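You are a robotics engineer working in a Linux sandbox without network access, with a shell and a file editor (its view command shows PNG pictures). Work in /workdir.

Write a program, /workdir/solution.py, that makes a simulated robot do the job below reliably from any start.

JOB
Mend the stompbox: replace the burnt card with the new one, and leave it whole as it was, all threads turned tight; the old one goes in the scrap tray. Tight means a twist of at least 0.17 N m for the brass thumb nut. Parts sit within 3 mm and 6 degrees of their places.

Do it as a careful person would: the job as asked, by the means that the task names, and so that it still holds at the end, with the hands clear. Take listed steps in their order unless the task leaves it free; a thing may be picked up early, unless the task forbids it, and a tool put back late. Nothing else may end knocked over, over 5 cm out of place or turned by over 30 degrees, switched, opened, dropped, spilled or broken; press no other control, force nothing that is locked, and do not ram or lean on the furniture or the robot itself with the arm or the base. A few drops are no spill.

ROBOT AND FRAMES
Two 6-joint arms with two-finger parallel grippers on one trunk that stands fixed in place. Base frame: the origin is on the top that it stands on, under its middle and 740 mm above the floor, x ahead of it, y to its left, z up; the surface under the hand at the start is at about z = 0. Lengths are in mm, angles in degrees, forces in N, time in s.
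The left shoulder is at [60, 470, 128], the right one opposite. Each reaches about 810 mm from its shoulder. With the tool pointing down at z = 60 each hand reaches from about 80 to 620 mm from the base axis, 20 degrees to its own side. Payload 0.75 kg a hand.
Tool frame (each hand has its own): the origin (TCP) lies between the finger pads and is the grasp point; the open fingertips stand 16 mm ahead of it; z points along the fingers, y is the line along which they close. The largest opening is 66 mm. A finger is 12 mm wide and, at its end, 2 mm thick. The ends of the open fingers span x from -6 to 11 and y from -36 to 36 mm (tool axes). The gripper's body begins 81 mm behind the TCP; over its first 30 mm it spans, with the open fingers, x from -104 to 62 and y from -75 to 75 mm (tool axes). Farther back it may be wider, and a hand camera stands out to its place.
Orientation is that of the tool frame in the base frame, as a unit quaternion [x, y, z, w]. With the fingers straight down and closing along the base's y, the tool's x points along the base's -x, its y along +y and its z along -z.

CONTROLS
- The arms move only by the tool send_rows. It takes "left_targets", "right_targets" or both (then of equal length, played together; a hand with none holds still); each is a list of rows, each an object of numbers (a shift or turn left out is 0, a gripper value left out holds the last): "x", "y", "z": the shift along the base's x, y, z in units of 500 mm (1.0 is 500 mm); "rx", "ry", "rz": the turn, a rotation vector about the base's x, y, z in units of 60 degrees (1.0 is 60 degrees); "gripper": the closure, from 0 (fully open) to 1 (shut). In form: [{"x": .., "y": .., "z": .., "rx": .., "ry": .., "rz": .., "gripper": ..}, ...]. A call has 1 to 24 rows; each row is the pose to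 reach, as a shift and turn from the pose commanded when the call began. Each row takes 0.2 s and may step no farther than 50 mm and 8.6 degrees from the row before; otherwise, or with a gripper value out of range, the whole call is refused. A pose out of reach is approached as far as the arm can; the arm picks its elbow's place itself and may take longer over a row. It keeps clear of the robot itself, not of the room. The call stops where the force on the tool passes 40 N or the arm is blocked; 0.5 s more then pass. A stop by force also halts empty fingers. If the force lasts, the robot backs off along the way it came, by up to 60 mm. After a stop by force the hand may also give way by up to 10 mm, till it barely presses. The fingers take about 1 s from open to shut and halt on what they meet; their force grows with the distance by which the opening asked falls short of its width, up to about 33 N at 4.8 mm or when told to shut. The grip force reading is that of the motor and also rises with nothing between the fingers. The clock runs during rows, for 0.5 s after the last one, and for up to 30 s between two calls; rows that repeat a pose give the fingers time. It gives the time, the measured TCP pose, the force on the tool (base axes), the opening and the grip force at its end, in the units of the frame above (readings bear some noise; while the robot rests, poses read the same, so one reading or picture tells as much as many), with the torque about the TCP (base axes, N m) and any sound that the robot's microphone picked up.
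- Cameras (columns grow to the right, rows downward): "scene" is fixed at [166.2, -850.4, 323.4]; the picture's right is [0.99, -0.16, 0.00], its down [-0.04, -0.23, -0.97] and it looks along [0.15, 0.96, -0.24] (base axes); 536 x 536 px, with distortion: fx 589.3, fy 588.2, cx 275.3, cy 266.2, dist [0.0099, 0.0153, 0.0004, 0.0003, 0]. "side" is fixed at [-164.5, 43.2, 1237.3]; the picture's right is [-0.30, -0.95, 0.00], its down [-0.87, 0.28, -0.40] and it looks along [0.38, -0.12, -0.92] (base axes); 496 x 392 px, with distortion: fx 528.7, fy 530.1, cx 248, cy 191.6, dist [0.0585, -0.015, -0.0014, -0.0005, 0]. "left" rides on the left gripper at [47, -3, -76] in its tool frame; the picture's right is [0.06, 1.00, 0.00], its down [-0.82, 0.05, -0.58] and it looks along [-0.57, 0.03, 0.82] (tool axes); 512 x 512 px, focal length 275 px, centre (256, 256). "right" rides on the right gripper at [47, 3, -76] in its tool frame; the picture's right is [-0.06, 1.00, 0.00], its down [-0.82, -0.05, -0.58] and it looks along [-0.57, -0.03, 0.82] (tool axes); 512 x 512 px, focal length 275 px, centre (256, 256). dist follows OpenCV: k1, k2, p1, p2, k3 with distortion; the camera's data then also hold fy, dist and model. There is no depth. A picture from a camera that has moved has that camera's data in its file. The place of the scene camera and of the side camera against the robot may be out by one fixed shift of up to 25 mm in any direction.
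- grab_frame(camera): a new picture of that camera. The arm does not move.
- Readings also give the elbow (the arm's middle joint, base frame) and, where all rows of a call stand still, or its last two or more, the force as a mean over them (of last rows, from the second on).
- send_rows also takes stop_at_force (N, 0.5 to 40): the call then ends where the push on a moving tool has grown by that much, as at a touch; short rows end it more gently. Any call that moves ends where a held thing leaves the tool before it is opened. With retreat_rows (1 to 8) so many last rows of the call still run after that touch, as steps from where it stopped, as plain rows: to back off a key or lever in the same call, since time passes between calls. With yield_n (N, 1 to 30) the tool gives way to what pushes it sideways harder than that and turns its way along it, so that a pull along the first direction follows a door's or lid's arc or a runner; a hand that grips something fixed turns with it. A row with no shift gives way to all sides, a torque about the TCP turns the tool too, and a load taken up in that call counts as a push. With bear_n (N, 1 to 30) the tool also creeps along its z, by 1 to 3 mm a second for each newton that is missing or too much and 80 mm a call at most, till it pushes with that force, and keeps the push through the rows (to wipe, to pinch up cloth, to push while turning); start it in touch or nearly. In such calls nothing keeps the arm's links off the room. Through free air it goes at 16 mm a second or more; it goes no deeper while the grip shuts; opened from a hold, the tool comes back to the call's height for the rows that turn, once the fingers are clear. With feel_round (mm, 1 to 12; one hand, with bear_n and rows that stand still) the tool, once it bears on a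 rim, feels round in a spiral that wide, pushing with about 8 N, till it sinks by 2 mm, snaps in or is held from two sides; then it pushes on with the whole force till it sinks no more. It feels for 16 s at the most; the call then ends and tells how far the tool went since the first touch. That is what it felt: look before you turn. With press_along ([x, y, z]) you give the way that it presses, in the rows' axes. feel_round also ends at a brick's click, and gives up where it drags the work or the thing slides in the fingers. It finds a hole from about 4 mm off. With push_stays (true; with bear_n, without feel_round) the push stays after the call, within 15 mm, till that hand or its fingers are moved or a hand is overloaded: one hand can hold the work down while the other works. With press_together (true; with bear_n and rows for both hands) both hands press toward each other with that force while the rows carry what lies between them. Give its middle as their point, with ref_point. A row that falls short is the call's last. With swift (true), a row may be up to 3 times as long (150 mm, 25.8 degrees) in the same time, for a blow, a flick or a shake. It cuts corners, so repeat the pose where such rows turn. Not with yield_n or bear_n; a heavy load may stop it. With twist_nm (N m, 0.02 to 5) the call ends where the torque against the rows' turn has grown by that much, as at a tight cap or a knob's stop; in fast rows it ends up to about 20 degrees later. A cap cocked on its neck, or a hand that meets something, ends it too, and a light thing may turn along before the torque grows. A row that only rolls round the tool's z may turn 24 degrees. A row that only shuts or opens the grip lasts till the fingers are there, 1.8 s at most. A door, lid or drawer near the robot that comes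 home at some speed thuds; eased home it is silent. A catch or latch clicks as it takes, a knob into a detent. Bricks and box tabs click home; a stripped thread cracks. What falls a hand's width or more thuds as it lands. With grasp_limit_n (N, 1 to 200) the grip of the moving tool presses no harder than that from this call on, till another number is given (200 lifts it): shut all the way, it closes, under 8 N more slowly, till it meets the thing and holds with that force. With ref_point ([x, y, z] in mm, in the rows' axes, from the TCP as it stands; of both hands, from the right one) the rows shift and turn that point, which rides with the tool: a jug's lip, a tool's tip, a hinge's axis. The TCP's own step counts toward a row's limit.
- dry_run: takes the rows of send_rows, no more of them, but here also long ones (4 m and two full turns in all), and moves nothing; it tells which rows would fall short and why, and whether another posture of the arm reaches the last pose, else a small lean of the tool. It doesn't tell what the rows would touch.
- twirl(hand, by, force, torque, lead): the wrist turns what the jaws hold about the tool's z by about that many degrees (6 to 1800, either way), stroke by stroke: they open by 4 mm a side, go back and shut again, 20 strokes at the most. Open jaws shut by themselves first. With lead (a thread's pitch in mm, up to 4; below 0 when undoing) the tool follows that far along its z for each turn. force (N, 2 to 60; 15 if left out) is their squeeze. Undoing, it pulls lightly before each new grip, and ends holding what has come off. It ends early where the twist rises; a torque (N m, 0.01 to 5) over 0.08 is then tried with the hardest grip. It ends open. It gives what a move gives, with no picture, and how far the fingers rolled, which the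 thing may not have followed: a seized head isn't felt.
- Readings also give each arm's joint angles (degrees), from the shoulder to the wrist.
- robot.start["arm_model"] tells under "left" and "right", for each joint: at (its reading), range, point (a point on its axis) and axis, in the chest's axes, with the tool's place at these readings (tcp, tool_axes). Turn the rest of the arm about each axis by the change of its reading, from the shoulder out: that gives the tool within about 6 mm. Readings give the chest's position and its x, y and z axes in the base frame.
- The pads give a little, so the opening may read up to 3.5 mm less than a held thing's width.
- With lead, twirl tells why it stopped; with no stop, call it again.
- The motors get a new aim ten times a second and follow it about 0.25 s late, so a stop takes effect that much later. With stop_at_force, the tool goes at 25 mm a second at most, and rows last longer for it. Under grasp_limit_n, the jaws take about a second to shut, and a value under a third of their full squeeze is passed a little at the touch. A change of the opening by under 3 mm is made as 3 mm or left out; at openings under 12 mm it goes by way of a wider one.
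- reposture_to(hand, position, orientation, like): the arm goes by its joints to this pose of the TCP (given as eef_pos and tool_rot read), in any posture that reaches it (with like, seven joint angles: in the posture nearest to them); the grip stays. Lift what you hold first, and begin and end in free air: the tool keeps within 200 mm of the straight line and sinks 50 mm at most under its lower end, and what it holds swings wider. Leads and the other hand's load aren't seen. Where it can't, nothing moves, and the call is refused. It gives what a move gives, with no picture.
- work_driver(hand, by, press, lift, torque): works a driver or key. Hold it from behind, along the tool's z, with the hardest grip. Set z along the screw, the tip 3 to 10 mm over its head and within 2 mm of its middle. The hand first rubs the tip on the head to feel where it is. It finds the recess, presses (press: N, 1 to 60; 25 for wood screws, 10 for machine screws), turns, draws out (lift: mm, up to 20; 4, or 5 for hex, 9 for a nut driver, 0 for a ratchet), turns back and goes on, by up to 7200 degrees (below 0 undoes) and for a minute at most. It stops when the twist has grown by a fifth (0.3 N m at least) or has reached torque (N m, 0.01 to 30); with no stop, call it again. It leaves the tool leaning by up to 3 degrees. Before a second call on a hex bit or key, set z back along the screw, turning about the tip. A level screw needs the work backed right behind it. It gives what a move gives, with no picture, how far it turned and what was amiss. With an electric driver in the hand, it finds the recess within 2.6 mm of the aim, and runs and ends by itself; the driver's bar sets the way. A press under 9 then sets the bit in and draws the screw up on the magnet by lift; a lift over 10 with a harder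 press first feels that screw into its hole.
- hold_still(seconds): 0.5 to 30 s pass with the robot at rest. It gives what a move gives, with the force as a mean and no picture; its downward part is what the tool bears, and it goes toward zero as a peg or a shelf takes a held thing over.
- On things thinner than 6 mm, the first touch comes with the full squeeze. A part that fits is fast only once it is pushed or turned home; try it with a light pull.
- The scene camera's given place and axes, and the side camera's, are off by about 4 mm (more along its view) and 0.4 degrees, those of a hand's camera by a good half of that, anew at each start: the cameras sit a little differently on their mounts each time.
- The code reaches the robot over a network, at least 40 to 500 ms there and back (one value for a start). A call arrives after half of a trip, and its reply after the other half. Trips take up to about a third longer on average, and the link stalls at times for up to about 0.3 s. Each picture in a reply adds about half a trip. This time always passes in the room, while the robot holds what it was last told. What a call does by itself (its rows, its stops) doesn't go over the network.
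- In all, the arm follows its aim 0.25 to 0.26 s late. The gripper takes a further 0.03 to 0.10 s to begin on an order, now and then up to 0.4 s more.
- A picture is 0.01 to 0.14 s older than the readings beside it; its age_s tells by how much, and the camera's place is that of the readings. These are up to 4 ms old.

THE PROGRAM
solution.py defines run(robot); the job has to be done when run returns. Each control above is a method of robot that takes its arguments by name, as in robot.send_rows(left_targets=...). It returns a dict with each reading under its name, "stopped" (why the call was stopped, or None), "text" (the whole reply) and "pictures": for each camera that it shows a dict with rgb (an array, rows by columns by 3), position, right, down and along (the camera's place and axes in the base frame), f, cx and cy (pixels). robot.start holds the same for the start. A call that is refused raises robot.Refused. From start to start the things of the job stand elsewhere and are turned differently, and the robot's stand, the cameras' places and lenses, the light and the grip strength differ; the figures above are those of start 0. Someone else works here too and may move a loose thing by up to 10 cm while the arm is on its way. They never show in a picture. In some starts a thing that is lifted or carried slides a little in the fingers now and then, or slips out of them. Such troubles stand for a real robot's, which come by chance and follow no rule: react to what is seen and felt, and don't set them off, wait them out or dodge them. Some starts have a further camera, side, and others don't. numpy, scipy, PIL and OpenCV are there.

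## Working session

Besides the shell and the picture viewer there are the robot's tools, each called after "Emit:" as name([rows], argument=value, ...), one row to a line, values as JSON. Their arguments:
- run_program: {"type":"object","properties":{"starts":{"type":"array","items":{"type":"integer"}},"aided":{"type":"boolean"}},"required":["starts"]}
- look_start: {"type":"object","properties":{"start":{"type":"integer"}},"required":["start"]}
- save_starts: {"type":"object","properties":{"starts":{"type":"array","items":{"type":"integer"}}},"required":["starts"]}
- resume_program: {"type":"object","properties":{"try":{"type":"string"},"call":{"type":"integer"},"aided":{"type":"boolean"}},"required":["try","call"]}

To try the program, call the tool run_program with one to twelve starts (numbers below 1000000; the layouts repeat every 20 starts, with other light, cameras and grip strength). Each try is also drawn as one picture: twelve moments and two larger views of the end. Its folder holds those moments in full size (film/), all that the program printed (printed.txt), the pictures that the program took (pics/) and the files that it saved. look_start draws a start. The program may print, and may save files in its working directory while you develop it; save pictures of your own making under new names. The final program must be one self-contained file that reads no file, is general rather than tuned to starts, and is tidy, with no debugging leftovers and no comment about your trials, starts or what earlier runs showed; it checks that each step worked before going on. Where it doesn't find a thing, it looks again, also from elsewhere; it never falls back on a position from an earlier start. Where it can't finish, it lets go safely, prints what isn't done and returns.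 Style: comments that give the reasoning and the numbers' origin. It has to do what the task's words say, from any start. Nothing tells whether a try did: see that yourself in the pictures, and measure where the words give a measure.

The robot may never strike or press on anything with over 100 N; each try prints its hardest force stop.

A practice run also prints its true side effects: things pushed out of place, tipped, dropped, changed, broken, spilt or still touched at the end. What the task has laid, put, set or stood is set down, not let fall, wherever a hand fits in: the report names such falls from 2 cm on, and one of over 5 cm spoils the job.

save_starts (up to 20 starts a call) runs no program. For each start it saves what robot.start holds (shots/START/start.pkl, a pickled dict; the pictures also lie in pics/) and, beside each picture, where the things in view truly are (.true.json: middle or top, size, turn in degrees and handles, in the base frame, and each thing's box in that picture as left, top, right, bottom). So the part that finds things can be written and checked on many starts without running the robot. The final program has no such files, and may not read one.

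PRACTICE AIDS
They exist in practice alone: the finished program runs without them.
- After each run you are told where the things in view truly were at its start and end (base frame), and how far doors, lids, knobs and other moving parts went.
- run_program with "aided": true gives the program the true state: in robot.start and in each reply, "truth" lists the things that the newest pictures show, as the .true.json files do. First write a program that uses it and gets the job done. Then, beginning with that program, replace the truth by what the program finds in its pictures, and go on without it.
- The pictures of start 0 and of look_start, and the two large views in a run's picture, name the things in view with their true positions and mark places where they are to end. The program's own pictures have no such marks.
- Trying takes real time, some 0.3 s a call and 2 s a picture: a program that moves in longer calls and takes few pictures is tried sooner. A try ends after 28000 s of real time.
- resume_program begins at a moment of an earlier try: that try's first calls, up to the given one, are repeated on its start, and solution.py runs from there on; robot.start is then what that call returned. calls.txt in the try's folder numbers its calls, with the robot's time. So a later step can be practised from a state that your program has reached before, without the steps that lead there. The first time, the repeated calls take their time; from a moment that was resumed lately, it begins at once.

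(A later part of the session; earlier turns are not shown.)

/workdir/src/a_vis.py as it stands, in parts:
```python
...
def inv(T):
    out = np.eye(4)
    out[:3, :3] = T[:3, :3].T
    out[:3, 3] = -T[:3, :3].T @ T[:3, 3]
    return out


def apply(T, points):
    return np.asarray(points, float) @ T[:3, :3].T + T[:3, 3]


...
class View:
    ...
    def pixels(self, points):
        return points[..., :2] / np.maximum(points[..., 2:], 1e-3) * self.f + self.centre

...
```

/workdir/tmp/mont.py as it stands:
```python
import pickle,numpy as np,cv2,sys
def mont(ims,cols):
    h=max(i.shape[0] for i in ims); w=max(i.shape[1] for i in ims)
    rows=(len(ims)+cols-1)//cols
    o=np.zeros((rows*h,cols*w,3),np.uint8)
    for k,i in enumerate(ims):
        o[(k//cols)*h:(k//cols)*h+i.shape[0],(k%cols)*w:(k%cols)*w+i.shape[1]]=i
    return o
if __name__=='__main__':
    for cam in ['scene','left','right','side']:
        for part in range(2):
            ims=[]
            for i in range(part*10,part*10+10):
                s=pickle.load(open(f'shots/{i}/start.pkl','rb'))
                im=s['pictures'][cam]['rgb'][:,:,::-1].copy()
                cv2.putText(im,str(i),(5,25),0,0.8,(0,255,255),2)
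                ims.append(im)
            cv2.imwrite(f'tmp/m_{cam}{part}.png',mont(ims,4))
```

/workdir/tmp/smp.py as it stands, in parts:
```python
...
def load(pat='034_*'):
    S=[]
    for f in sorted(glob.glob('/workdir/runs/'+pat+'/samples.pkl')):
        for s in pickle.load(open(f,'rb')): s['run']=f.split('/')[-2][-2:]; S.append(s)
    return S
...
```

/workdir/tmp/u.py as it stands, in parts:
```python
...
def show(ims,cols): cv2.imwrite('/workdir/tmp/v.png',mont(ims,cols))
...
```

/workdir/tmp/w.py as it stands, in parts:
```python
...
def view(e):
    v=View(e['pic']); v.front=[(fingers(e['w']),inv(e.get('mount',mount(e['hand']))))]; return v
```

```bash
cd /workdir; cat src/c_arm.py; cat src/d_hand.py
```

```text
# ---------------------------------------------------------------- moving an arm

# How stiff each joint is (N m/rad), from how far it gives under a known push.
STIFFNESS = np.array([43, 265, 227, 10, 117, 10])


class Arm:
    """One arm, in the poses that its motors read.

    Each joint rests anywhere within a dead band round its command. A move therefore leads each joint by half
    its band and ends with the command in the band's middle, where the joint stops creeping. The middle is
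    learnt from where the joints come to rest.
    """

    def __init__(self, robot, side):
        self.robot, self.side = robot, side
        model = robot.start['arm_model'][side]
        self.used = [j for j in range(7) if norm(model['axis'][j]) > 0.5]
        self.axes = np.array([np.array(model['axis'][j]) / norm(model['axis'][j]) for j in self.used])
        self.points = np.array(model['point'])[self.used] + robot.start['chest position']
        self.zero = np.array(model['at'])[self.used]
        self.home, self.heard = self.pose_in(robot.start), ''
        self.note(robot.start)
        self.sense = np.sign(self.axes[5] @ self.home[:3, 2])
        self.shoulder, self.wrist = self.points[1], apply(inv(self.home), self.points[4])
        self.span = norm(self.points[2] - self.points[1]) + norm(self.points[4] - self.points[2])
        self.learnt, self.doubt = np.zeros(6), np.full(6, 0.15 ** 2)
        self.settle()

    def settle(self):
        """Rows count from the last command, which neither the start nor a stop tells. Set it to stay in place."""
        self.aim = self.forward(self.joints + self.band(self.joints)[0])[0]
        with suppress(self.robot.Refused):
            self.note(self.robot.reposture_to(
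                hand=self.side, position=self.aim[:3, 3].tolist(), like=self.reply[self.side + '_joint angles'],
                orientation=Rotation.from_matrix(self.aim[:3, :3]).as_quat().tolist()))
            rep(self, 'settled')  #D

    def pose_in(self, reply):
        return pose(reply[self.side + '_eef_pos'], turn=Rotation.from_quat(reply[self.side + '_tool_rot']).as_rotvec(degrees=True))

    def note(self, reply):
        self.reply, self.read, self.width = reply, self.pose_in(reply), reply[self.side + '_grip_width']
        self.joints = self.solve(self.read, np.array(reply[self.side + '_joint angles'])[self.used])
        self.heard += str(reply.get('heard', ''))

    def forward(self, joints):
        """The tool's pose at these joint angles, and its change for a degree of each joint."""
        T, axes, points = np.eye(4), [], []
        turns = Rotation.from_rotvec(self.axes * (joints - self.zero)[:, None], degrees=True).as_matrix()
        for axis, point, turn in zip(self.axes, self.points, turns):
            axes.append(T[:3, :3] @ axis)
            points.append(apply(T, point))
            link = np.eye(4)
            link[:3, :3], link[:3, 3] = turn, point - turn @ point
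            T = T @ link
        T = T @ self.home
        return T, np.c_[np.radians(np.cross(axes, T[:3, 3] - points)), axes].T

    def solve(self, T, joints):
        joints = joints.copy()
        for _ in range(40):
            now, J = self.forward(joints)
            step = np.linalg.solve(J.T @ J + 1e-3 * np.eye(6), J.T @ between(now, T))
            joints += step / max(1, np.abs(step).max() / 15)
            if np.abs(step).max() < 0.003:
                break
        return joints

    def spare(self, T):
        """How much farther the arm could stretch its wrist at this pose."""
        return self.span - norm(apply(T, self.wrist) - self.shoulder)

    def roll_at(self, T):
        """About where the last joint stands at this pose, with the tool pointing down."""
        def against_arm(T):
            out = T[:2, 3] - self.shoulder[:2]
            return np.degrees(np.arctan2(out[1], out[0]) - np.arctan2(T[1, 1], T[0, 1]))
        return wrap(self.zero[5] + self.sense * (against_arm(T) - against_arm(self.home)))

    def band(self, joints):
        """Middle and half width of each joint's dead band; the shoulder's grow with the lever of the arm's weight."""
        lever = abs(np.degrees(self.forward(joints)[1][2, 1]))
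        return (self.learnt + [0, -0.0028 * (lever - 50), -0.5, 0, 0, 0],
                np.array([0.17, 0.0016 * lever, 0.42, 0.13, 0.15, 0.22]))

    def give(self, joints, force):
        """How far each joint gives under an upward force on the tool."""
        return np.degrees(np.degrees(self.forward(joints)[1][2]) / 1000 * force / STIFFNESS)

    def bend(self, force):
        """How far the tool gives under an upward force: 0.5 mm a newton with the arm bent, 1.7 stretched."""
        return (self.forward(self.joints)[1] @ self.give(self.joints, force))[2]

    def send(self, aims, grips=(), **options):
        """Play these commanded poses, one a row, with openings by row number. Tells whether all of them ran."""
        for first in range(0, len(aims), 24):
            rows = [dict(zip(('x', 'y', 'z', 'rx', 'ry', 'rz'), map(float, between(self.aim, T) / ([500] * 3 + [60] * 3))))
                    for T in aims[first:first + 24]]
            for k, opening in dict(grips).items():
                if first <= k < first + 24:
                    rows[k - first]['gripper'] = float(np.clip(1 - opening / 66.0, 0, 1))
            reply = self.robot.send_rows(**{self.side + '_targets': rows}, **options)
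            self.note(reply)
            self.aim = aims[first:first + 24][-1]
            if reply['stopped'] or any('out of reach' in key for key in reply):
                say('SHORT', reply['stopped'], {k: v for k, v in reply.items() if 'reach' in k})  #D
                self.settle()
                return False
        return True

    def spaced(self, aims):
        """These poses, with more between wherever a row would pass the 50 mm or 8.6 degrees allowed."""
        out = [self.aim]
        for T in aims:
            last, change = out[-1], between(out[-1], T)
            count = int(max(norm(change[:3]) / 48, norm(change[3:]) / 8)) + 1
            out += [moved_by(last, change * k / count) for k in range(1, count + 1)]
        return out[1:]

    def path(self, goal, step):
        """Joint angles from here straight to the goal, step mm apart at most; the wrist rolls the way that its stops allow."""
        start, end = self.joints, self.solve(goal, self.joints)
        roll = np.r_[np.zeros(5), wrap(end[5]) - start[5]]
        change = between(self.read, self.forward(np.r_[end[:5], start[5]])[0])
        count = int(np.ceil(max(norm(change[:3]) / step, (norm(change[3:]) + abs(roll[5])) / 7.0, 1)))
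        path = [start]
        for k in range(1, count + 1):
            path.append(self.solve(moved_by(self.read, change * k / count), np.r_[path[-1][:5], start[5]]) + roll * k / count)

    def move(self, goal, step=30.0, opening=None, learn=True):
        path = self.path(goal, step)
        lead, aims = np.zeros(6), []
        for before, joints in zip(path, path[1:]):
            middle, half = self.band(joints)
            lead = np.clip(lead + (joints - before) / 0.12, -1, 1)
            aims.append(self.forward(joints + middle + lead * half)[0])
        aims += [aims[-1]] * 2 + [self.forward(joints + middle)[0]]
        done = self.send(self.spaced(aims), {} if opening is None else {0: opening})
        JL.append((ROBOT[0].k - 1, self.side, path[0], joints, self.joints, lead, self.learnt.copy(), half, between(goal, self.read), learn))  #D
        self.doubt += 0.02 ** 2 + (0.002 * norm(joints - path[0])) ** 2
        if done and learn:
            gain = (np.abs(lead) == 1) * self.doubt / (self.doubt + 0.2 ** 2)
            self.learnt += gain * np.clip(joints - self.joints, -0.5, 0.5)
            self.doubt *= 1 - gain
        return done

    def bear(self, goals, force):
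        """Go through these poses with the joints wound up for a downward push of so many newtons.

        Just aiming lower would also push sideways, as the joints differ in stiffness.
        """
        aims, joints = [], self.joints
        for goal in goals:
            joints = self.solve(goal, joints)
            aims.append(self.forward(joints + self.band(joints)[0] - self.give(joints, force))[0])
        change = between(self.aim, aims[0])
        return self.send(self.spaced([moved_by(self.aim, change * k / 3) for k in (1, 2)] + aims + aims[-1:]))

    def set_opening(self, opening):
        self.send([self.aim], {0: opening})

    def roll(self, by, opening=None, **options):
        """Turn about the tool's own axis, 22 degrees a row, after setting the opening."""
        count = int(np.ceil(abs(by) / 22)) or 1
        aims = [self.aim @ pose(yaw=by * k / count) for k in (*range(count + 1), count)]
        return self.send(aims, {} if opening is None else {0: opening}, **options)

    def twist(self):
        """The torque with which the wrist turns clockwise, its own friction included."""
        return -np.dot(self.reply[self.side + '_torque'], self.read[:3, 2])


# ---------------------------------------------------------------- a hand that sees

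class Hand(Arm):
    """An arm with its camera. Poses here are the read ones, righted by the lean that level things show."""

    def __init__(self, robot, side):
        super().__init__(robot, side)
        self.outward = np.sign(self.shoulder[1])
        view = View(robot.start['pictures'][side])
        self.given = self.mount = inv(self.home) @ view.read
        self.mount_worth = 1.0
        self.calibrate(view)
        self.lean, self.view = np.zeros(3), view
        self.part, self.grip, self.grip_width = None, np.eye(4), 0.0

    def calibrate(self, view):
        """Find where the camera truly sits against the fingers, if this picture shows them better than any before.

        The dark openings in the fingers have edges too, so the fit with the plainest step in brightness wins.
        """
        shape, view.front = fingers(self.width), []
        for shift in product((-3, 0, 3), (-3, 0, 3), (-5, 0, 5)):
            fit = view.fit(shape, inv(pose(shift) @ self.given), (3, 3, 3, 0.3, 0.3, 0.3), (10, 6, 4, 2), self.given[:3, 3])
            if fit.count > 50:
                points, normal, _ = view.outline(shape, fit.T, (), 2)
                at = view.pixels(apply(fit.T, points))[None]
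                step = (view.sample(at + 1.5 * normal) - view.sample(at - 1.5 * normal)).mean(axis=2)
                worth = fit.share + np.clip((step - 15) / 40, 0, 1).mean()
                if worth > self.mount_worth:
                    self.mount, self.mount_worth = inv(fit.T), worth
        view.front = [(shape, inv(self.mount))]
        say(self.side, 'mount', self.mount[:3, 3] - self.given[:3, 3], '%.2f' % self.mount_worth)  #D

    def swing(self, T):
        """The turn of the arm's plane; the lean comes from the joints, so it turns with that."""
        out = T[:2, 3] - self.shoulder[:2]
        return pose(yaw=np.degrees(np.arctan2(out[1], out[0])))[:3, :3]

    def tool(self, read=None):
        read = self.read if read is None else read
        return turned(read, self.swing(read) @ self.lean)

    def reading(self, T):
        return turned(T, -self.swing(T) @ self.lean)

    def reachable(self, T, margin=8.0):
        """The pose, tipped outward about the held part (or the TCP) as far as it takes to reach it."""
        about, axis = (T @ self.grip)[:3, 3], -self.swing(T)[:, 1]
        for _ in range(80):
            if self.spare(self.reading(T)) >= margin:
                break
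            T = pose(about, turn=0.5 * axis) @ pose(-about) @ T
        return T

    # ------------------------------------------------------------ moving

    def go(self, T, within=None, step=30.0, opening=None):
        """Move there, again if need be till the readings are within so many mm."""
        T = self.reachable(T)
        for attempt in range(4):
            done = self.move(self.reading(T), step, None if attempt else opening, learn=not attempt)
            self.check_grip()
            miss = between(self.tool(), T)
            if not done or within is None or max(norm(miss[:2]), abs(miss[2]) / 2, norm(miss[3:]) / 1.5) < within:
                break
        # Friction leaves the tool up to 6 mm off after one move, and 3 mm after several.
        if not done or miss[2] < (-9 if within is None else -4.5):
            self.relax()
            raise Setback(f'the {self.side} hand met something on its way')

    def relax(self):
        self.move(self.read, learn=False)

    def travel(self, T, opening=None):
        """Go there by way of a height that clears everything: the nuts, at 64 mm, stand highest."""
        def lifted(T):
            lowest = T[2, 3] - 16 if self.part is None else apply(T @ self.grip, self.part.bounds)[:, 2].min()
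            return raised(T, max(0, 82 - lowest))

        if between(self.tool(), lifted(self.tool()))[2] > 5:
            self.go(lifted(self.tool()), step=15)
        self.go(lifted(T), opening=opening)
        if between(self.tool(), T)[2] < -8:
            self.go(T, step=20)

    # ------------------------------------------------------------ looking

    def look(self, behind=None):
        """A new picture. A held part is fitted anew, as it may have slid; behind is the thing that it hides."""
        picture = self.robot.grab_frame(camera=self.side)['pictures'][self.side]
        self.view = view = View(picture)
        self.read = view.read @ inv(self.given)
        self.joints = self.solve(self.read, self.joints)
        view.front = [(fingers(self.width), inv(self.mount))]
        keep(self, picture)  #D
        if self.part is not None:
            others = [] if behind is None else [(behind.shape, self.in_view(behind))]
            # All that shows of a nut is an arc of its top, which doesn't tell how deep it sits.
            T, depth = inv(self.mount) @ self.grip, 1.0 if self.part.period else 0.05
            fit = self.part.fit(view, T, (4, 3, 2), (1.5, 1.5, 1.5 * depth, 2, 2, 2), others)
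            if fit.share < 0.75:
                tries = [self.part.fit(view, T @ pose((x, 0, z * depth)), (12, 8, 5, 3, 2), (5, 5, 5 * depth, 6, 10, 6), others)
                         for x in (-4, 0, 4) for z in (-4, 0)]
                fit = max([fit, *tries], key=lambda other: other.share + 0.1 * (other is fit))
            drawn(self.part, fit, T, self.mount)  #D
            if fit.share > 0.45:
                self.grip = self.mount @ fit.T
            view.front.append((self.part.shape, inv(self.mount) @ self.grip))
        return view

    def in_view(self, thing):
        return inv(self.tool() @ self.mount) @ thing.pose

    def sight(self, thing, radius=30, view=None):
        """Look for the thing, standing level within radius of where it was, and tell whether it is there."""
        view = view or self.look(thing)
        fit = thing.find(view, self.in_view(thing), radius)
        T = fit and self.tool() @ self.mount @ fit.T
        if fit is None or norm(righting(T)) > 10 or abs(T[2, 3] - thing.pose[2, 3]) > 25:
            say('  #%d NOT FOUND' % (len(LOG) - 1), thing.name, radius, fit and (T[:3, 3], righting(T)))  #D
            return False
        self.adopt(thing, fit)
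        return True

    def track(self, thing):
        """Look at the thing again, trusting the last sighting the more the less the hand has moved since.

        From close by, or past a held part, too few edges show to tell its distance and tilt afresh.
        """
        hand, tool, lean, spread = thing.sighting
        if hand is not self:
            return self.sight(thing)
        self.lean = lean.copy()
        view, way = self.look(thing), between(tool, self.tool())
        drift = np.array([1, 1, 0.3, 0.15, 0.15, 0.4]) * (1 + (norm(way[:3]) + 2 * norm(way[3:])) / 60)
        fit = thing.fit(view, self.in_view(thing), (8, 5, 3, 2), np.hypot(spread, drift))
        if fit.share < 0.45 or fit.count < 30:
            say('  #%d LOST TRACK' % (len(LOG) - 1), thing.name, '%.2f' % fit.share, fit.count); LOG[-1]['fits'].append((thing.name, fit.T, fit.share, getattr(fit, 'dbg', None), None))  #D
            return self.sight(thing, view=view)
        self.adopt(thing, fit)
        return True

    def adopt(self, thing, fit):
        """Take the fit as the thing's pose. The thing stands level, so any tilt that it shows is the hand's lean."""
        drawn(thing, fit, self.in_view(thing), inv(fit.T), self)  #D
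        if thing.period and not thing.astray:
            self.lean += self.swing(self.read).T @ righting(self.tool() @ self.mount @ fit.T) / (1 + np.sum(fit.spread[3:5] ** 2))
        T = self.tool() @ self.mount @ fit.T @ pose(thing.pivot)
        thing.pose = (T if thing.astray else turned(T, righting(T))) @ pose(-thing.pivot)
        thing.sighting = self, self.tool(), self.lean.copy(), fit.spread

    def offset(self, thing, goal):
        """How far the held part (or the tool) is from the goal, a pose in the thing's frame."""
        return between(goal, inv(thing.pose) @ self.tool() @ self.grip)

    def align(self, thing, goal, within):
        """Move and look in turn till the held part (or the tool) is within so many mm of the goal."""
        for _ in range(5):
            self.go(thing.pose @ goal @ inv(self.grip), within=0.7 * within, step=10)
            if not self.track(thing):
                raise Setback(f'the {thing.name} was lost from sight')
            miss = between(self.tool() @ self.grip, self.reachable(thing.pose @ goal @ inv(self.grip)) @ self.grip)
            say('   align', miss)  #D
            if max(norm(miss[:2]), abs(miss[2]) / 2, norm(miss[3:5]) / 2.5, abs(miss[5]) / 1.5) < within:
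                return
        if norm(miss[:2]) > 3 * within:
            raise Setback(f"the hand can't be lined up with the {thing.name}")

    # ------------------------------------------------------------ holding and feeling

    def spans(self, width):
        """Whether the shut fingers are on a thing that wide: the pads give, so the opening reads a little less."""
        return width - 4.5 < self.width < width + 2

    def hold(self, part, width):
        self.set_opening(0)
        say('hold', part.name, self.width)  #D
        if not self.spans(width):
            raise Setback(f"the {part.name} isn't between the fingers")
        self.part, self.grip, self.grip_width = part, inv(self.tool()) @ part.pose, self.width

    def check_grip(self):
        if self.part is not None and self.width < self.grip_width - 5:
            part, part.astray = self.part, True
            self.release(min(self.grip_width + 16, 66))
            raise Setback(f'the {part.name} slipped out of the fingers')

    def release(self, opening):
        if self.part is not None:
            self.part.pose = self.tool() @ self.grip
        self.part, self.grip = None, np.eye(4)
        self.set_opening(opening)

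    def lower(self, depth):
        """Sink by up to depth, and tell whether something was met: then the arm falls behind by what 3 N bend it."""
        goal, behind = self.read.copy(), 1.5 + self.bend(3.0)
        step = np.clip(behind / 2, 1.5, 2.5)
        for _ in range(int(np.ceil((depth + behind) / step))):
            goal = raised(goal, -step)
            done = self.move(goal, learn=False)
            self.check_grip()
            say('   lower', between(goal, self.read)[:3], 'behind %.1f' % behind)  #D
            if not done or self.read[2, 3] - goal[2, 3] > behind:
                return True
        return False

    def seek(self, thing, seat, rim, play):
        """Start the held part in its seat, whose rim is so many mm high. Tells how far it has sunk past the rim.

        The arm is too soft sideways to slide a part about, so it tries one spot after another. The pictures are good
        to about 0.8 mm; each miss makes the spots within play mm of it unlikely, and the likeliest one left comes next.
        """
        def over(spot, height):
            return thing.pose @ seat @ pose((*spot, height)) @ inv(self.grip)

        # The first touch gives the rim's height as the readings have it. A nut sinks too little to tell whether it
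        # is in, so it is put 3.5 mm off: across the arm's plane, as a push makes the tool creep along that plane.
        aside = thing.pose[:3, :3].T @ self.swing(self.read)[:, 1] * (0 if self.part.period else 3.5)
        self.go(over(aside[:2], rim + 6), within=1.0, step=8)
        touched = self.lower(rim + 10)
        felt = self.offset(thing, seat)[2]
        say('   rim felt at %.1f of' % felt, rim, self.offset(thing, seat))  #D
        if touched and self.part.period and felt < rim / 2:
            return rim - felt
        if not touched or abs(felt - rim) > 6:
            raise Setback(f"the {self.part.name} didn't meet its seat at the height that the pictures gave")
        if not self.part.period:
            # The picture fixed the nut's direction from the camera; the touch fixes how far off it is.
            ray = apply(self.grip, self.part.high * [0, 0, 1]) - self.mount[:3, 3]
            self.grip, felt = pose(ray / ray[2] * (felt - rim)) @ self.grip, rim

        spots = np.mgrid[-3:3.1:0.2, -3:3.1:0.2]
        chance = np.exp(-0.5 * (norm(spots, axis=0) / 0.8) ** 2) + 0.003
        drift = np.zeros(2)
        for _ in range(16):
            self.go(raised(self.tool(), felt + 2.5 - self.offset(thing, seat)[2]))
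            spot = spots.reshape(2, -1)[:, cv2.GaussianBlur(chance, (0, 0), play / 0.2).argmax()]
            self.go(over(spot - drift, felt + 2.5), within=1.0, step=10)
            self.move(self.reading(self.reachable(over(spot - drift, felt - 3 - self.bend(1.5)))), step=2, learn=False)
            self.check_grip()
            at = self.offset(thing, seat)
            say('   peck', spot, at)  #D
            if at[2] < felt - 2.2:
                self.lower(rim + 2)
                return felt - self.offset(thing, seat)[2]
            chance *= 1 - 0.8 * (np.abs(spots - at[:2, None, None]).max(axis=0) < play)
            drift, felt = drift + 0.4 * (at[:2] - spot), max(felt, at[2] - 1.5)
        raise Setback(f"the {self.part.name} won't go into its place")
```

```bash
cd /workdir; cat src/e_job.py
```

```text
# ---------------------------------------------------------------- the job

# Where the pads' middle lies in the tool's frame, and where it takes each part (the cards by their transformer).
PADS = (4, 0, 9)
ON_CARD, ON_COVER = (0, 2.1, 20), (0, 0, 29)


class Job:
    def __init__(self, robot):
        self.robot = robot
        self.hands = [Hand(robot, side) for side in ('left', 'right')]
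        self.box = Thing('stompbox', BODY, dict(orange=70, brass=12, black=12, cream=8, burnt=12, table=45))
        self.cover = Thing('cover', COVER, dict(orange=70, black=12, table=45), period=180)
        self.nuts = [Thing('thumb nut', NUT, dict(brass=30, table=30), period=0) for _ in NUT_SEATS]
        self.burnt = Thing('burnt card', BURNT_CARD, dict(burnt=50, singed=10, blue=8, table=40), least=0.55)
        self.card = Thing('new card', NEW_CARD + BOARD, dict(green=35, wood=40, white=6, yellow=6, table=20))
        self.board = Thing('spares board', BOARD, dict(wood=60, table=40))
        self.tray = Tray('scrap tray', TRAY, {}, period=180)
        self.seats = {self.burnt: SEAT, self.card: SEAT, self.cover: SEAT, **dict(zip(self.nuts, NUT_SEATS))}
        self.fitted = [self.burnt, self.cover, *self.nuts]
        self.rebuild()

    def rebuild(self):
        """Give the box the shape that it has now."""
        cards = [part for part in self.fitted if part in (self.burnt, self.card)]
        shown = [part for part in self.fitted if part not in cards or self.cover not in self.fitted]
        inside = GAP if self.cover in shown else [] if cards else SOCKET
        shapes = [placed(NUT_TOP if part in self.nuts else part.shape, self.seats[part]) for part in shown]
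        # Put back, the cover sits up to 1.3 mm off its place, so it alone is fitted; the body's edges would disagree.
        body = placed(BODY, np.eye(4), scope=0) if self.card in cards and self.cover in shown else BODY
        self.box.reshape(sum(shapes, body + inside))

    # ------------------------------------------------------------ finding

    def use(self, hand):
        """Take the other hand out of the way."""
        for other in self.hands:
            rest = pose((200, 330 * other.outward, 200)) @ DOWN
            if other is not hand and norm(between(other.tool(), rest)[:3]) > 20:
                other.travel(rest, opening=66)
        return hand

    def nearest(self, T):
        return min(self.hands, key=lambda hand: norm(T[:2, 3] - hand.shoulder[:2]))

    def survey(self, thing, hands, height=0.0):
        """Search the bench from four places with each hand; each picture spans some 200 by 560 mm."""
        for hand in hands:
            self.use(hand)
            for x, y in ((260, 130), (170, 150), (350, 130), (260, 260)):
                T = pose((x, y * hand.outward, 250)) @ DOWN
                if norm(between(hand.tool(), T)) > 15:
                    hand.travel(T)
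                thing.pose = pose((x + 20, 120 * hand.outward, height))
                view = hand.look()
                hand.calibrate(view)
                if hand.sight(thing, 230, view):
                    return
        thing.pose = None
        raise Setback(f'the {thing.name} is nowhere in sight')

    def find_things(self):
        left, right = self.hands
        self.survey(self.box, [left, right])
        self.survey(self.card, [left, right], 9)
        self.board.pose = self.card.pose
        self.survey(self.tray, [right, left])

    def look_round(self, hand, thing):
        """Find a thing that isn't where it was from higher up, and tell whether it is in sight."""
        x, y = thing.pose[:2, 3]
        for ahead in (0, -90, 90):
            hand.travel(pose((np.clip(x + ahead, 170, 400), y, 230)) @ DOWN)
            if hand.sight(thing, 150):
                return True
        return False

    def approach(self, hand, thing, goal, opening=None):
        """Bring the held part (or the tool) over the goal, a pose in the thing's frame, and sight the thing.

        From 130 mm up all of it shows. If it has been moved, the step has to be planned anew.
        """
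        planned = thing.pose
        for _ in range(3):
            above = thing.pose @ goal @ inv(hand.grip)
            hand.travel(raised(above, 130 - above[2, 3]), opening)
            if not (hand.sight(thing, 45) or self.look_round(hand, thing)):
                break
            if norm(between(planned, thing.pose)[[0, 1, 5]]) > 50:
                raise Setback(f'the {thing.name} has been moved')
            if norm(hand.offset(thing, goal)[[0, 1, 5]]) < 30 and hand.tool()[2, 3] < 150:
                return
        thing.astray = thing in self.seats
        raise Setback(f"the {thing.name} can't be made out where it was")

    def reach_for(self, hand, thing, goal, opening):
        """Come down on the goal in stages, looking at each; the last one leaves 5 mm and more round the fingers."""
        self.approach(hand, thing, goal, opening)
        hand.align(thing, raised(goal, 42), 3.0)
        hand.align(thing, raised(goal, 18), 1.5)
        hand.go(thing.pose @ goal, within=1.0, step=8)

    # ------------------------------------------------------------ planning

    def plan_grip(self, tools, poses):
        """The hand, and that one of these tool poses on a part, with which the part is best reached at all its poses."""
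        def cost(option):
            hand, (rank, tool) = option
            wanted = [hand.reading(raised(T @ tool, up)) for T in poses for up in (0, 70)]
            spare, roll = min(map(hand.spare, wanted)), max(abs(hand.roll_at(T)) for T in wanted)
            return rank + 2 * max(0, 22 - spare) - 0.01 * spare + 0.02 * roll + 3 * max(0, roll - 150)

        best = min(((hand, option) for hand in self.hands for option in tools), key=cost)
        say('grip', best[0].side, best[1][0], 'cost %.0f' % cost(best))  #D
        return self.use(best[0]), best[1][1]

    def across(self, point):
        """Tool poses that grip a part across. Tipping the tool about its closing line gains up to 100 mm of reach."""
        return [(abs(pitch), pose(point, turn=(0, pitch, 0)) @ pose(yaw=yaw) @ DOWN @ pose(np.negative(PADS)))
                for pitch in range(-30, 31, 3) for yaw in (0, 180)]

    def on_nut(self, height):
        """Tool poses along a nut's axis, best with the camera over the box's body, which shows the most edges."""
        return [(abs(yaw - 90) / 10, pose((0, 0, height), yaw) @ DOWN) for yaw in (90, 60, 120)]

    def obstacles(self, but):
        things = [self.box, self.board, self.tray, self.cover, self.burnt, self.card, *self.nuts]
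        return [thing for thing in things if thing is not but and thing not in self.fitted and thing.pose is not None]

    def free_place(self, hand, part, near):
        """The nearest place on the bench with 45 mm of room for the open fingers all round."""
        x, y = np.meshgrid(np.arange(60, 520, 10), np.arange(-400, 400, 10))
        places = np.c_[x.ravel(), y.ravel(), 0 * x.ravel()]
        reach = norm(places[:, :2] - hand.shoulder[:2], axis=1)
        # The leaflet stands behind the box and the leads lie beyond y = 405. The gripper's body needs 195 mm from the
        # mast, and the arm works from 195 to 555 mm from its shoulder.
        back = max(440, self.box.pose[0, 3] + 130)
        choices = []
        for turn in (0, -30, 30, -60, 60, 90) if part.period else (0,):
            points = places[:, None] + apply(pose(yaw=yaw_of(near) + turn), part.bounds[::2])
            room = np.min([thing.gaps(points) for thing in self.obstacles(part)]
                          + [back - points[..., 0], 430 - np.abs(points[..., 1])], axis=(0, 2))
            room = np.min([room, norm(places, axis=1) - 150, reach - 150, 600 - reach], axis=0)
            worth = 20 * np.minimum(room, 45) - norm(places - near[:3, 3], axis=1) - 0.5 * abs(turn)
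            choices.append((worth.max(), room[worth.argmax()], pose(places[worth.argmax()], yaw_of(near) + turn)))
        _, room, place = max(choices, key=lambda choice: choice[0])
        say('free place', part.name, place[:2, 3], '%.0f' % yaw_of(place), 'room %.0f' % room, 'in box', apply(inv(self.box.pose), place[:3, 3])[:2])  #D
        return place

    # ------------------------------------------------------------ carrying

    def carry(self, hand, goal):
        """Take the held part to the goal, 25 mm over whatever lies beneath, so that it can't fall far."""
        tools = [hand.tool(hand.forward(joints)[0])
                 for joints in hand.path(hand.reading(hand.reachable(goal @ inv(hand.grip))), 10)]
        bounds = np.array([apply(T @ hand.grip, hand.part.bounds) for T in tools])
        beneath = [(thing.gaps(bounds).min(axis=1) < 20) * apply(thing.pose, thing.bounds)[:, 2].max()
                   for thing in self.obstacles(hand.part)]
        heights = maximum_filter1d(np.max(beneath, axis=0), 3, mode='nearest') + 25
        last = len(tools) - 1
        corners = [(0, heights[0])]
        for k in np.flatnonzero(np.diff(heights)):
            corners += [(k + (heights[k] > heights[k + 1]), height) for height in heights[k:k + 2]]
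        for k, height in corners + [(last, heights[last])]:
            T = raised(tools[k], height - bounds[k, :, 2].min())
            if norm(between(hand.tool(), T)) > 8:
                hand.go(T, step=20)
        hand.go(goal @ inv(hand.grip), step=10)

    def set_down(self, hand, place):
        """Stand the held part at the place. The readings' height is out by up to 10 mm, so feel for the top."""
        part = hand.part
        self.carry(hand, raised(place, 25))
        hand.look()
        hand.go(raised(place, 13) @ inv(hand.grip), within=2.0, step=8)
        if not hand.lower(28):
            raise Setback(f'the {part.name} met nothing to stand on')
        hand.relax()
        hand.release(min(hand.width + 16, 66))
        hand.go(raised(hand.tool(), 35), step=10)
        part.pose = turned(part.pose, righting(part.pose))
        if part in self.nuts:
            part.reshape(NUT)
        if not hand.sight(part):
            part.astray = True
            raise Setback(f"the {part.name} doesn't stand where it was set down")

    def park(self, hand):
        """Set the held part down close by, turned as little as may be."""
        now = hand.tool() @ hand.grip
        self.set_down(hand, self.free_place(hand, hand.part, pose(now[:3, 3], yaw_of(now))))

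    def pick(self, hand, part, tool, width):
        self.reach_for(hand, part, tool, min(width + 16, 66))
        hand.hold(part, width)
        part.reshape({self.card: NEW_CARD, self.burnt: BURNT_CARD, self.cover: COVER}.get(part, NUT_TOP))
        hand.go(raised(hand.tool(), 20), step=5)

    def take_from_box(self, hand, part, width):
        part.pose = self.box.pose @ self.seats[part]
        hand.hold(part, width)
        self.fitted.remove(part)
        self.rebuild()

    def leave_on_box(self, hand, opening):
        self.fitted.append(hand.part)
        self.rebuild()
        hand.relax()
        hand.release(opening)

    # ------------------------------------------------------------ taking apart

    def take_off_nut(self, nut):
        if nut not in self.fitted:
            return
        seat = self.seats[nut]
        hand, tool = self.plan_grip(self.on_nut(24.5), [self.box.pose @ seat])
        self.reach_for(hand, self.box, seat @ tool, 36)
        hand.align(self.box, seat @ tool, 1.1)
        # The thread is 6 turns long, and a stroke makes 300 of the wrist's 350 degrees.
        for stroke in range(8):
            hand.roll(150 - hand.sense * hand.joints[5], opening=36)
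            hand.roll(-300, opening=0)
            rep(hand, '   stroke')  #D
            if not hand.spans(25):
                raise Setback("the thumb nut isn't between the fingers")
        nut.reshape(NUT_TOP)
        self.take_from_box(hand, nut, 25)
        hand.grip = inv(hand.tool()) @ raised(nut.pose, 6)
        start = hand.tool()
        hand.go(raised(start, 12), step=4)
        if hand.tool()[2, 3] < start[2, 3] + 4:
            self.leave_on_box(hand, 36)
            raise Setback('the thumb nut is still on its thread')
        self.park(hand)

    def take_off_cover(self):
        if self.cover not in self.fitted:
            return
        seat = self.box.pose @ SEAT
        place = self.free_place(self.nearest(seat), self.cover, seat)
        hand, tool = self.plan_grip(self.across(ON_COVER), [seat, place])
        self.reach_for(hand, self.box, SEAT @ tool, 66)
        self.take_from_box(hand, self.cover, 52)
        # The holes leave the studs after 12 mm; the walls then pass the card with 5 mm to spare.
        hand.go(raised(hand.tool(), 15), step=5)
        hand.go(self.box.pose @ raised(SEAT, 60) @ inv(hand.grip), step=10)
        self.set_down(hand, place)

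    def pull_card(self, hand):
        """A straight pull would lift the box; rocking the card about its connector frees it at about 20 degrees."""
        start, hinge, hand.heard = hand.tool(), self.box.pose @ pose((0, 33, 12)), ''
        for angle in (*range(4, 33, 4), 20, 8):
            hand.bear([hand.reading(hinge @ pose(turn=(-angle, 0, 0)) @ inv(hinge) @ start)], -5)
            rep(hand, '   pry %d' % angle)  #D
            hand.check_grip()
            if 'pop' in hand.heard:
                hand.go(raised(start, 15), step=5)
                return
        hand.go(start)
        self.leave_on_box(hand, 34)
        raise Setback("the burnt card didn't come out of its socket")

    def scrap_card(self):
        card = self.burnt
        source = self.box.pose @ SEAT if card in self.fitted else card.pose
        hand, tool = self.plan_grip(self.across(ON_CARD), [source, pose(self.tray.pose[:3, 3], yaw_of(source))])
        # The held card would hide the tray, so that is measured first.
        lie = min((pose((0, 0, 4), yaw) for yaw in (0, 180)), key=lambda T: abs(hand.roll_at(self.tray.pose @ T @ tool)))
        self.tray.pose = self.tray.pose @ pose(yaw=yaw_of(lie))
        self.approach(hand, self.tray, pose((-60, 0, 0), yaw=0) @ tool if tool[0, 0] > 0 else pose((60, 0, 0)) @ tool, 66)
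        if card in self.fitted:
            self.reach_for(hand, self.box, SEAT @ tool, 34)
            self.take_from_box(hand, card, 17.7)
            self.pull_card(hand)
        else:
            self.pick(hand, card, tool, 17.7)
        self.set_down(hand, raised(self.tray.pose, 4))
        if self.tray.gaps(apply(card.pose, card.bounds)).max() > 0:
            raise Setback("the burnt card isn't inside the tray")

    # ------------------------------------------------------------ putting together

    def insert(self, part, tools, width, hover, rim, play):
        """Fetch the part and start it in its seat. Gives the hand, and how far the part has sunk past the rim.

        A held part hides most of the box, so the empty hand measures the box first, from the very same pose.
        """
        seat = self.seats[part]
        hand, tool = self.plan_grip(tools, [self.box.pose @ seat] + [part.pose] * bool(part.period))
        self.approach(hand, self.box, seat @ tool, 66)
        hand.align(self.box, raised(seat @ tool, hover), 3.0)
        if part in self.nuts:
            box = hand.in_view(self.box)
            stud = hand.view.fit(STUD, box @ seat, (1, 1, 0.01, 0.01, 0.01, 0.01), (4, 3, 2), (0, 0, 0), [(COVER, box @ SEAT)])
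            say('   stud', stud.share, stud.count, (inv(box @ seat) @ stud.T)[:2, 3])  #D
            seat = inv(box) @ stud.T if stud.share > 0.6 else seat
            turns = [pose(part.pose[:3, 3], yaw_of(self.box.pose) + yaw) for yaw in (0, 60, -60)]
            part.pose = next(T for T in turns if abs(hand.roll_at(T @ tool)) < 150)
        self.pick(hand, part, tool, width)
        hand.look()
        self.carry(hand, self.box.pose @ raised(seat, hover))
        try:
            hand.align(self.box, raised(seat, hover), 2.0)
        except Setback:
            if hand.part:
                self.look_round(hand, self.box)
            raise
        hand.heard = ''
        return hand, hand.seek(self.box, seat, rim, play)

    def fit_card(self):
        hand, sunk = self.insert(self.card, self.across(ON_CARD), 17.7, hover=50, rim=7, play=0.6)
        say('sunk %.1f' % sunk)  #D
        for force in range(8, 33, 4):
            if 'snap' not in hand.heard:
                hand.bear([hand.read], force)
                hand.check_grip()
                rep(hand, '   bear %d' % force); say('   offset', hand.offset(self.box, SEAT))  #D
        if 'snap' not in hand.heard:
            raise Setback("the new card didn't snap into its socket")
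        self.leave_on_box(hand, 34)

    def fit_cover(self):
        self.take_off_cover()
        hand, sunk = self.insert(self.cover, self.across(ON_COVER), 52, hover=58, rim=12, play=1.0)
        say('sunk %.1f' % sunk)  #D
        if sunk < 9.5:
            raise Setback("the cover didn't go all the way down")
        self.leave_on_box(hand, 66)

    def fit_nut(self, nut):
        self.take_off_nut(nut)
        seat = self.seats[nut]
        hand, sunk = self.insert(nut, self.on_nut(20), 25, hover=30, rim=10, play=0.6)
        say('sunk %.1f' % sunk)  #D
        self.leave_on_box(hand, 36)
        # Seven strokes stop 60 degrees short of the thread's end. A stop at speed would come 20 degrees late.
        for stroke in range(7):
            hand.roll(-150 - hand.sense * hand.joints[5], opening=36)
            hand.set_opening(0)
            if not hand.spans(25):
                self.fitted.remove(nut)
                self.rebuild()
                nut.astray = True
                raise Setback("the thumb nut isn't on its stud")
            hand.bear([hand.read], 3)
            free = hand.roll(300, twist_nm=0.15)
            rep(hand, '   stroke', ('brass thumb nut', 'stompbox'))  #D
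            if not free and stroke < 5:
                raise Setback('the thumb nut binds before it is down')
        hand.roll(-300, opening=36)
        self.tighten(hand)
        hand.set_opening(36)

    def tighten(self, hand):
        """Turn in steps of 3 degrees, each of which adds 0.08 N m once the nut is down.

        Stopping when three readings average 0.24 N m over the wrist's friction leaves about 0.3: well over the
        0.17 asked and under the 0.36 at which the pads slip.
        """
        friction = []
        for _ in range(9):
            hand.roll(3)
            friction.append(hand.twist())
        for _ in range(4):
            hand.set_opening(0)
            twists = []
            while hand.sense * hand.joints[5] < 155 and hand.spans(25):
                hand.roll(3)
                twists.append(hand.twist() - np.mean(friction[1:]))
                if sum(twists[-3:]) > 3 * 0.24 or sum(twists[-8:]) > 8 * 0.2:
                    say('tight', np.array(friction), len(twists), np.array(twists[-10:])); rep(hand, 'tight', ('brass thumb nut', 'stompbox'))  #D
                    return
            hand.roll(-300, opening=36)
        raise Setback("the thumb nut doesn't come tight")

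    # ------------------------------------------------------------ the whole

    def clear_up(self):
        """After a setback: free the hands, and stand any part that has gone astray on the bench."""
        for hand in self.hands:
            if hand.part is not None:
                hand.go(raised(hand.tool(), 15), step=5)
                self.park(hand)
            elif hand.tool()[2, 3] < 100:
                hand.set_opening(min(hand.width + 14, 66))
        for part in self.seats:
            if part.astray:
                self.rescue(part)

    def rescue(self, part):
        x, y = part.pose[:2, 3]  #D
        hand = self.use(self.nearest(part.pose))  #D
        for z in (230, 130):  #D
            hand.travel(pose((min(x, 400), y, z)) @ DOWN, 66); hand.look()  #D
        raise SystemError('no rescue yet')  #D

    def attempt(self, step):
        for setbacks in range(5):
            try:
                if setbacks:
                    self.clear_up()
                step()
                return True
            except (Setback, self.robot.Refused) as why:
                print(f'Setback: {why}.')
                say('SETBACK', why)  #D
        return False

    def run(self):
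        first, second = self.nuts
        steps = [('find the box, the new card and the tray', self.find_things),
                 ('take off the first nut', lambda: self.take_off_nut(first)),
                 ('take off the second nut', lambda: self.take_off_nut(second)),
                 ('take off the cover', self.take_off_cover),
                 ('put the burnt card in the tray', self.scrap_card),
                 ('plug in the new card', self.fit_card),
                 ('put the cover back', self.fit_cover),
                 ('tighten the first nut', lambda: self.fit_nut(first)),
                 ('tighten the second nut', lambda: self.fit_nut(second))]
        while steps and self.attempt(steps[0][1]):
            mark(steps[0][0])  #D
            steps.pop(0)
        self.use(None)
        print('Not done: ' + '; '.join(name for name, _ in steps) + '.' if steps else 'The stompbox is mended.')
        experiment(self)  #D


def run(robot):
    Job(robot).run()
```

```bash
cd /workdir; cat src/x_exp.py src/z_dev.py; cat tmp/t42.py tmp/smp.py tmp/sum.sh; ls runs | tail -40
```

```text
def experiment(job): pass
SEED=0
def DROP(part,S): return part.name!='cover' or ROBOT[0].start['left_eef_pos'][0]*10%2<1
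def collect(job,part):
    x,y=part.pose[:2,3]; hand=job.use(job.nearest(part.pose)); views=[]
    hand.set_opening(min(hand.width+14,66))
    for dy in (-60,60):
        hand.travel(pose((min(x+40,420),y+dy,210))@DOWN,66); hand.look(); views.append(len(LOG)-1)
    hand.sight(job.box,45)
    tr=[t for t in LOG[-1]['truth'] if t['name'].endswith(part.name) and 'centre' in t and not any(norm(np.array(t['centre'][:2])-o.pose[:2,3])<12 for o in job.nuts if o is not part and o.pose is not None and part in job.nuts)]
    tr=[t for t in tr if not(part in job.nuts and t['centre'][2]==55 and t['tilt']==0 and len(tr)>1)]
    if not tr: say('no truth'); return None
    t=min(tr,key=lambda t:norm(np.array(t['centre'][:2])-[x,y])); c=np.array(t['centre'])
    for yaw in (0,70,-70):
        hand.travel(pose(c+[0,0,85],yaw)@pose((20,0,0))@DOWN); hand.look(); views.append(len(LOG)-1)
    say('SAMPLE',part.name,t['centre'],t['tilt'],t['yaw'],'in box',apply(inv(job.box.pose),c))
    SAMPLES.append(dict(name=part.name,truth=t,views=[LOG[i] for i in views],last=part.pose,box=job.box.pose,boxshape=[(s.low,s.high,NAMES[s.colour],s.scope) for s in job.box.shape],things=[(o.name,o.pose) for o in job.obstacles(part)]))
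    pickle.dump(SAMPLES,open('samples.pkl','wb'))
    part.astray=False; part.pose=pose((*c[:2],0)); return apply(inv(job.box.pose),c)
SAMPLES=[]
def jrun(job):
    job.find_things()
    for part,step in ((job.nuts[0],lambda:job.take_off_nut(job.nuts[0])),(job.nuts[1],lambda:job.take_off_nut(job.nuts[1])),(job.cover,job.take_off_cover),(job.burnt,job.scrap_card),(job.card,job.fit_card)):
        try: step()
        except Setback as why:
            say('SETBACK',why)
            if not part.astray: return
            at=collect(job,part)
            if at is None or (part is job.cover and abs(at[0])<120 and -10<at[1]<90) or (part in job.nuts and at[2]>45 and at[1]>5):
                if part is job.cover or part is job.nuts[1] or at is None: break
    if job.card.pose is job.board.pose:
        try:
            hand,tool=job.plan_grip(job.across(ON_CARD),[job.card.pose,job.box.pose@SEAT]); job.pick(hand,job.card,tool,17.7); hand.look(); job.carry(hand,job.box.pose@raised(SEAT,60)); hand.go(raised(hand.tool(),5))
        except Setback as why:
            if job.card.astray: collect(job,job.card)
Job.run=jrun


import pickle, os, time, traceback
np.set_printoptions(suppress=True,linewidth=220,precision=2)
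LOG=[]; JL=[]; OUT=open('log.txt','w'); ROBOT=[None]
def say(*a): print(ROBOT[0].k-1,*a,file=OUT,flush=True)
def mark(t): say('=====',t,'t=%.0f'%ROBOT[0].t())
def keep(hand,picture):
    LOG.append(dict(tag='%d'%(ROBOT[0].k-1),hand=hand.side,pic=picture,w=hand.width,mount=hand.mount,tool=hand.tool(),fits=[],truth=ROBOT[0].calls[ROBOT[0].k-1][2].get('truth')))
def drawn(thing,fit,prior,frame,hand=None):
    LOG[-1]['fits'].append((thing.name,fit.T,fit.share,getattr(fit,'dbg',None),prior))
    if hand is None: say('  #%d held'%(len(LOG)-1),thing.name,'%.2f'%fit.share,fit.count,'moved',between(frame@prior,frame@fit.T),'at',(frame@fit.T)[:3,3],'sd',fit.spread)
    else:
        W=hand.tool()@hand.mount@fit.T; d=between(np.eye(4),inv(prior)@fit.T)
        say('  #%d %s saw'%(len(LOG)-1,hand.side[0]),thing.name,'%.2f'%fit.share,fit.count,'at',W[:3,3],'%.1f'%yaw_of(W),'moved',d[[0,1,2,5]],'lean',hand.lean[:2],'spare %.0f'%hand.spare(hand.read))
def rep(H,tag,names=()):
    r=H.reply; s=H.side
    say(tag,r['stopped'] or '',H.read[:3,3],'f',r[s+'_ft_force'],'tq %.2f'%(np.array(r[s+'_torque'])@H.read[:3,2]),'w',H.width,r[s+'_finger_force'],'q6 %.1f'%H.joints[5],'lag %.2f'%(H.solve(H.aim,H.joints)-H.joints)[5],{k:v for k,v in r.items() if not k.startswith(('left_','right_','chest','left joints','right joints','stops so')) and k not in('t','text','stopped','truth','pictures')} or '',' '.join('%s %d,%d,%d/%d/%d'%(t['name'][:9],*t['centre'],t['yaw'],t['tilt']) for t in r.get('truth',[]) if t['name'] in names and 'centre' in t))
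class Rec:
    def __init__(self,robot,replay=None,upto=0):
        self.robot=robot; self.Refused=robot.Refused
        self.calls=[('start',{},robot.start)]
        if replay: self.calls=pickle.load(open('/workdir/runs/%s/calls.pkl'%replay,'rb'))[:upto+1]
        self.start=self.calls[0][2]; self.k=1
    def t(self): return max(c[2].get('t',0) for c in self.calls[:self.k])
    def __getattr__(self,name):
        def call(**kw):
            if self.k<len(self.calls):
                n,a,r=self.calls[self.k]; self.k+=1
                assert n==name,(self.k-1,n,name)
                return r
            r=getattr(self.robot,name)(**kw)
            self.calls.append((name,kw,r)); self.k+=1
            if 'heard' in r: say('HEARD',r['heard'])
            return r
        return call
_run=run
def run(robot):
    ROBOT[0]=Rec(robot,*REPLAY); t0=time.process_time()
    try: _run(ROBOT[0])
    except Exception: say(traceback.format_exc()); print(traceback.format_exc()[-600:])
    finally:
        mark('end cpu %.0f'%(time.process_time()-t0))
        pickle.dump(JL,open('jl.pkl','wb')); pickle.dump(LOG,open('log.pkl','wb')); pickle.dump(ROBOT[0].calls,open('calls.pkl','wb'))

# artificial drops: DROP(part, nth hold) -> bool
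STATE=dict(n=0,t=None,rng=None,done=0)
_hold,_send=Hand.hold,Arm.send
def hold(self,part,width):
    _hold(self,part,width); STATE['n']+=1
    if STATE['rng'] is None: STATE['rng']=np.random.default_rng(int(abs(ROBOT[0].start['left_eef_pos'][0]*977+ROBOT[0].start['pictures']['left']['rgb'].mean()*1000))+SEED)
    STATE['t']=STATE['rng'].uniform(0,11) if DROP(part,STATE) else None; STATE['z']=self.read[2,3]; STATE['t0']=None
def send(self,aims,grips=(),**o):
    if STATE['t'] is not None and getattr(self,'part',None) is not None and not grips:
        if STATE['t0'] is None and aims[-1][2,3]>self.aim[2,3]+10: STATE['t0']=ROBOT[0].t()
        if STATE['t0'] is not None and self.read[2,3]>STATE['z']-100:
            k=max(3,int((STATE['t0']+STATE['t']-ROBOT[0].t()-0.3)/0.2))
            if k<len(aims)+2:
                k=min(k,len(aims)-1); STATE['t']=None; STATE['done']+=1
                _send(self,aims[:k+2],{k:min(self.width+10,66)}); say('DROPPED',self.part.name,'from',(self.tool()@self.grip)[:3,3])
                _send(self,[self.aim],{0:0}); self.settle(); return False
    return _send(self,aims,grips,**o)
Hand.hold,Arm.send=hold,send
from smp import *
SH={'thumb nut':NUT_WHOLE,'cover':COVER,'new card':NEW_CARD,'burnt card':BURNT_CARD,'spares board':BOARD,'scrap tray':TRAY}
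class T_:
    def __init__(s,sh,p): s.shape,s.pose=sh,p
def mid(sh): c=np.vstack([s.starts for s in sh]); return (c.min(0)+c.max(0))/2
ST={}
def wire(v,sh,T,sc,c,r):
    im=cv2.resize(cv2.getRectSubPix(v.rgb[...,::-1].copy(),(2*r,2*r),(float(c[0]),float(c[1]))),(250,250),interpolation=cv2.INTER_CUBIC); k=125/r
    eye=inv(T)[:3,3]
    for s in sh:
        fc=s.normals@eye>s.offsets; m=fc[s.faces[:,0]]!=fc[s.faces[:,1]]
        if len(s.low)==20: m|=(fc[s.faces[:,0]]|fc[s.faces[:,1]])&(np.arange(60)<40)
        for a,b in zip(s.starts[m],s.ends[m]):
            p,q=[tuple(np.rint(((v.pixels(apply(T,x))-c)*k+124.5)*8).astype(int)) for x in (a,b)]; cv2.line(im,p,q,(255,255,0),1,cv2.LINE_AA,3)
    return im
def scene(s):
    th=[T_([Solid(a,b,c,d) for a,b,c,d in s['boxshape']],s['box'])]+[T_(SH[n] if n!='thumb nut' else NUT,p) for n,p in s['things'] if n!='stompbox']
    return Relief(th)
if __name__=='__main__':
  S=load(sys.argv[3] if len(sys.argv)>3 else '034_*'); ims=[]
  for k in eval(sys.argv[1]):
    s=S[k]; sh=SH[s['name']]; t0=time.time()
    if s['name'] not in ST: ST[s['name']]=Stray(sh,mid(sh))
    st=ST[s['name']]; rl=scene(s); out=[]; near=s['last']
    for j in eval(sys.argv[2]):
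        e=s['views'][j]; v=view(e); cam=e['tool']@e['mount']
        T,m=st.locate(v,cam,rl,s['last'] if j<2 else pose(np.array(s['truth']['centre'])-st.pivot),130 if j<2 else 20)
        out.append('%.2f %s t%d'%(m,(apply(T,st.pivot)-s['truth']['centre']).round().astype(int),norm(righting(T))))
        Tc=inv(cam)@T; im=wire(v,sh,Tc,1,v.pixels(apply(Tc,st.pivot)),int(st.size*1.2*275/apply(Tc,st.pivot)[2])+10)
        cv2.putText(im,'%d.%d %.2f'%(k,j,m),(3,15),0,0.5,(0,255,255),1); ims.append(im)
    print(k,s['name'][:9],'t%d'%s['truth']['tilt'],' | '.join(out),'%.0fs'%(time.time()-t0))
  show(ims,6)
from w import *
import glob
def load(pat='034_*'):
    S=[]
    for f in sorted(glob.glob('/workdir/runs/'+pat+'/samples.pkl')):
        for s in pickle.load(open(f,'rb')): s['run']=f.split('/')[-2][-2:]; S.append(s)
    return S
if __name__=='__main__':
    S=load(); ims=[]
    for k,s in enumerate(S):
        if s['truth']['tilt']<3 and s['name']=='thumb nut': continue
        for e in s['views'][2:]:
            v=view(e); c=v.pixels(apply(inv(e['tool']@e['mount']),s['truth']['centre'])).astype(int)
            r=60 if s['name']!='cover' else 120
            im=cv2.getRectSubPix(v.rgb[...,::-1].copy(),(2*r,2*r),(float(c[0]),float(c[1]))); im=cv2.resize(im,(250,250),interpolation=cv2.INTER_CUBIC)
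            cv2.putText(im,'%d t%d'%(k,s['truth']['tilt']),(3,15),0,0.5,(0,255,255),1); ims.append(im)
    show(ims,6)
#!/bin/bash
# one line per run, and the setbacks
for d in /workdir/runs/$1*; do
  echo "== $(basename $d) $(tail -1 $d/log.txt | cut -c1-60) pecks $(grep -c peck $d/log.txt) | $(grep 'rim felt' $d/log.txt | awk '{printf "%s/%s ",$5,$7}')| sunk $(grep ' sunk' $d/log.txt | awk '{printf "%s ",$3}')| $(tail -1 $d/printed.txt | cut -c1-70)"
  grep "SETBACK\|SHORT\|LOST\|Error" $d/log.txt | cut -c1-170 | head -${2:-6}
done
021_start9
022_start9
023_start9
024_start9
025_start9
026_start9
027_start9
028_start9
029_start9
030_start0
030_start1
030_start10
030_start11
030_start12
030_start2
030_start3
030_start4
030_start5
030_start6
030_start7
030_start8
031_start10
031_start3
032_start0
032_start12
032_start13
032_start14
032_start15
032_start17
032_start2
032_start4
032_start5
032_start6
033_start15
034_start21
034_start27
034_start28
034_start36
034_start38
034_start39
```

```bash
cd /workdir; cp -r src bak/src_05; cat tmp/w.py; grep -h "slipped" runs/03[0-3]_*/log.txt | awk '{$1="";print}' | sort | uniq -c; cd tmp; cat > t43.py <<'EOF'
from smp import *
S=load(); ims=[]
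for k in eval(sys.argv[1]):
    s=S[k]
    for e in s['views'][2:]:
        v=view(e); c=v.pixels(apply(inv(e['tool']@e['mount']),s['truth']['centre'])).astype(int)
        r=50 if s['name']=='thumb nut' else 150 if s['name']=='cover' else 90
        im=cv2.getRectSubPix(v.rgb[...,::-1].copy(),(2*r,2*r),(float(c[0]),float(c[1]))); im=cv2.resize(im,(200,200),interpolation=cv2.INTER_CUBIC)
        cv2.putText(im,'%d t%d'%(k,s['truth']['tilt']),(3,15),0,0.5,(0,255,255),1); ims.append(im)
show(ims,6)
EOF
python t43.py "[0,1,9,11,3,12,16,20]"
```

```text
import sys,pickle,json,time
sys.path[:0]=['/workdir/tmp']
from mont import mont
for f in ('a_vis','b_parts','b_stray'): exec(open(f'/workdir/src/{f}.py').read())
np.set_printoptions(suppress=True,linewidth=200,precision=2)
_init=View.__init__
def _i(self,p): _init(self,p); self.rgb=p['rgb']
View.__init__=_i
src=open('/workdir/tmp/u.py').read(); exec(src[src.index('def draw'):])
def view(e):
    v=View(e['pic']); v.front=[(fingers(e['w']),inv(e.get('mount',mount(e['hand']))))]; return v
      1  SETBACK the thumb nut slipped out of the fingers
```

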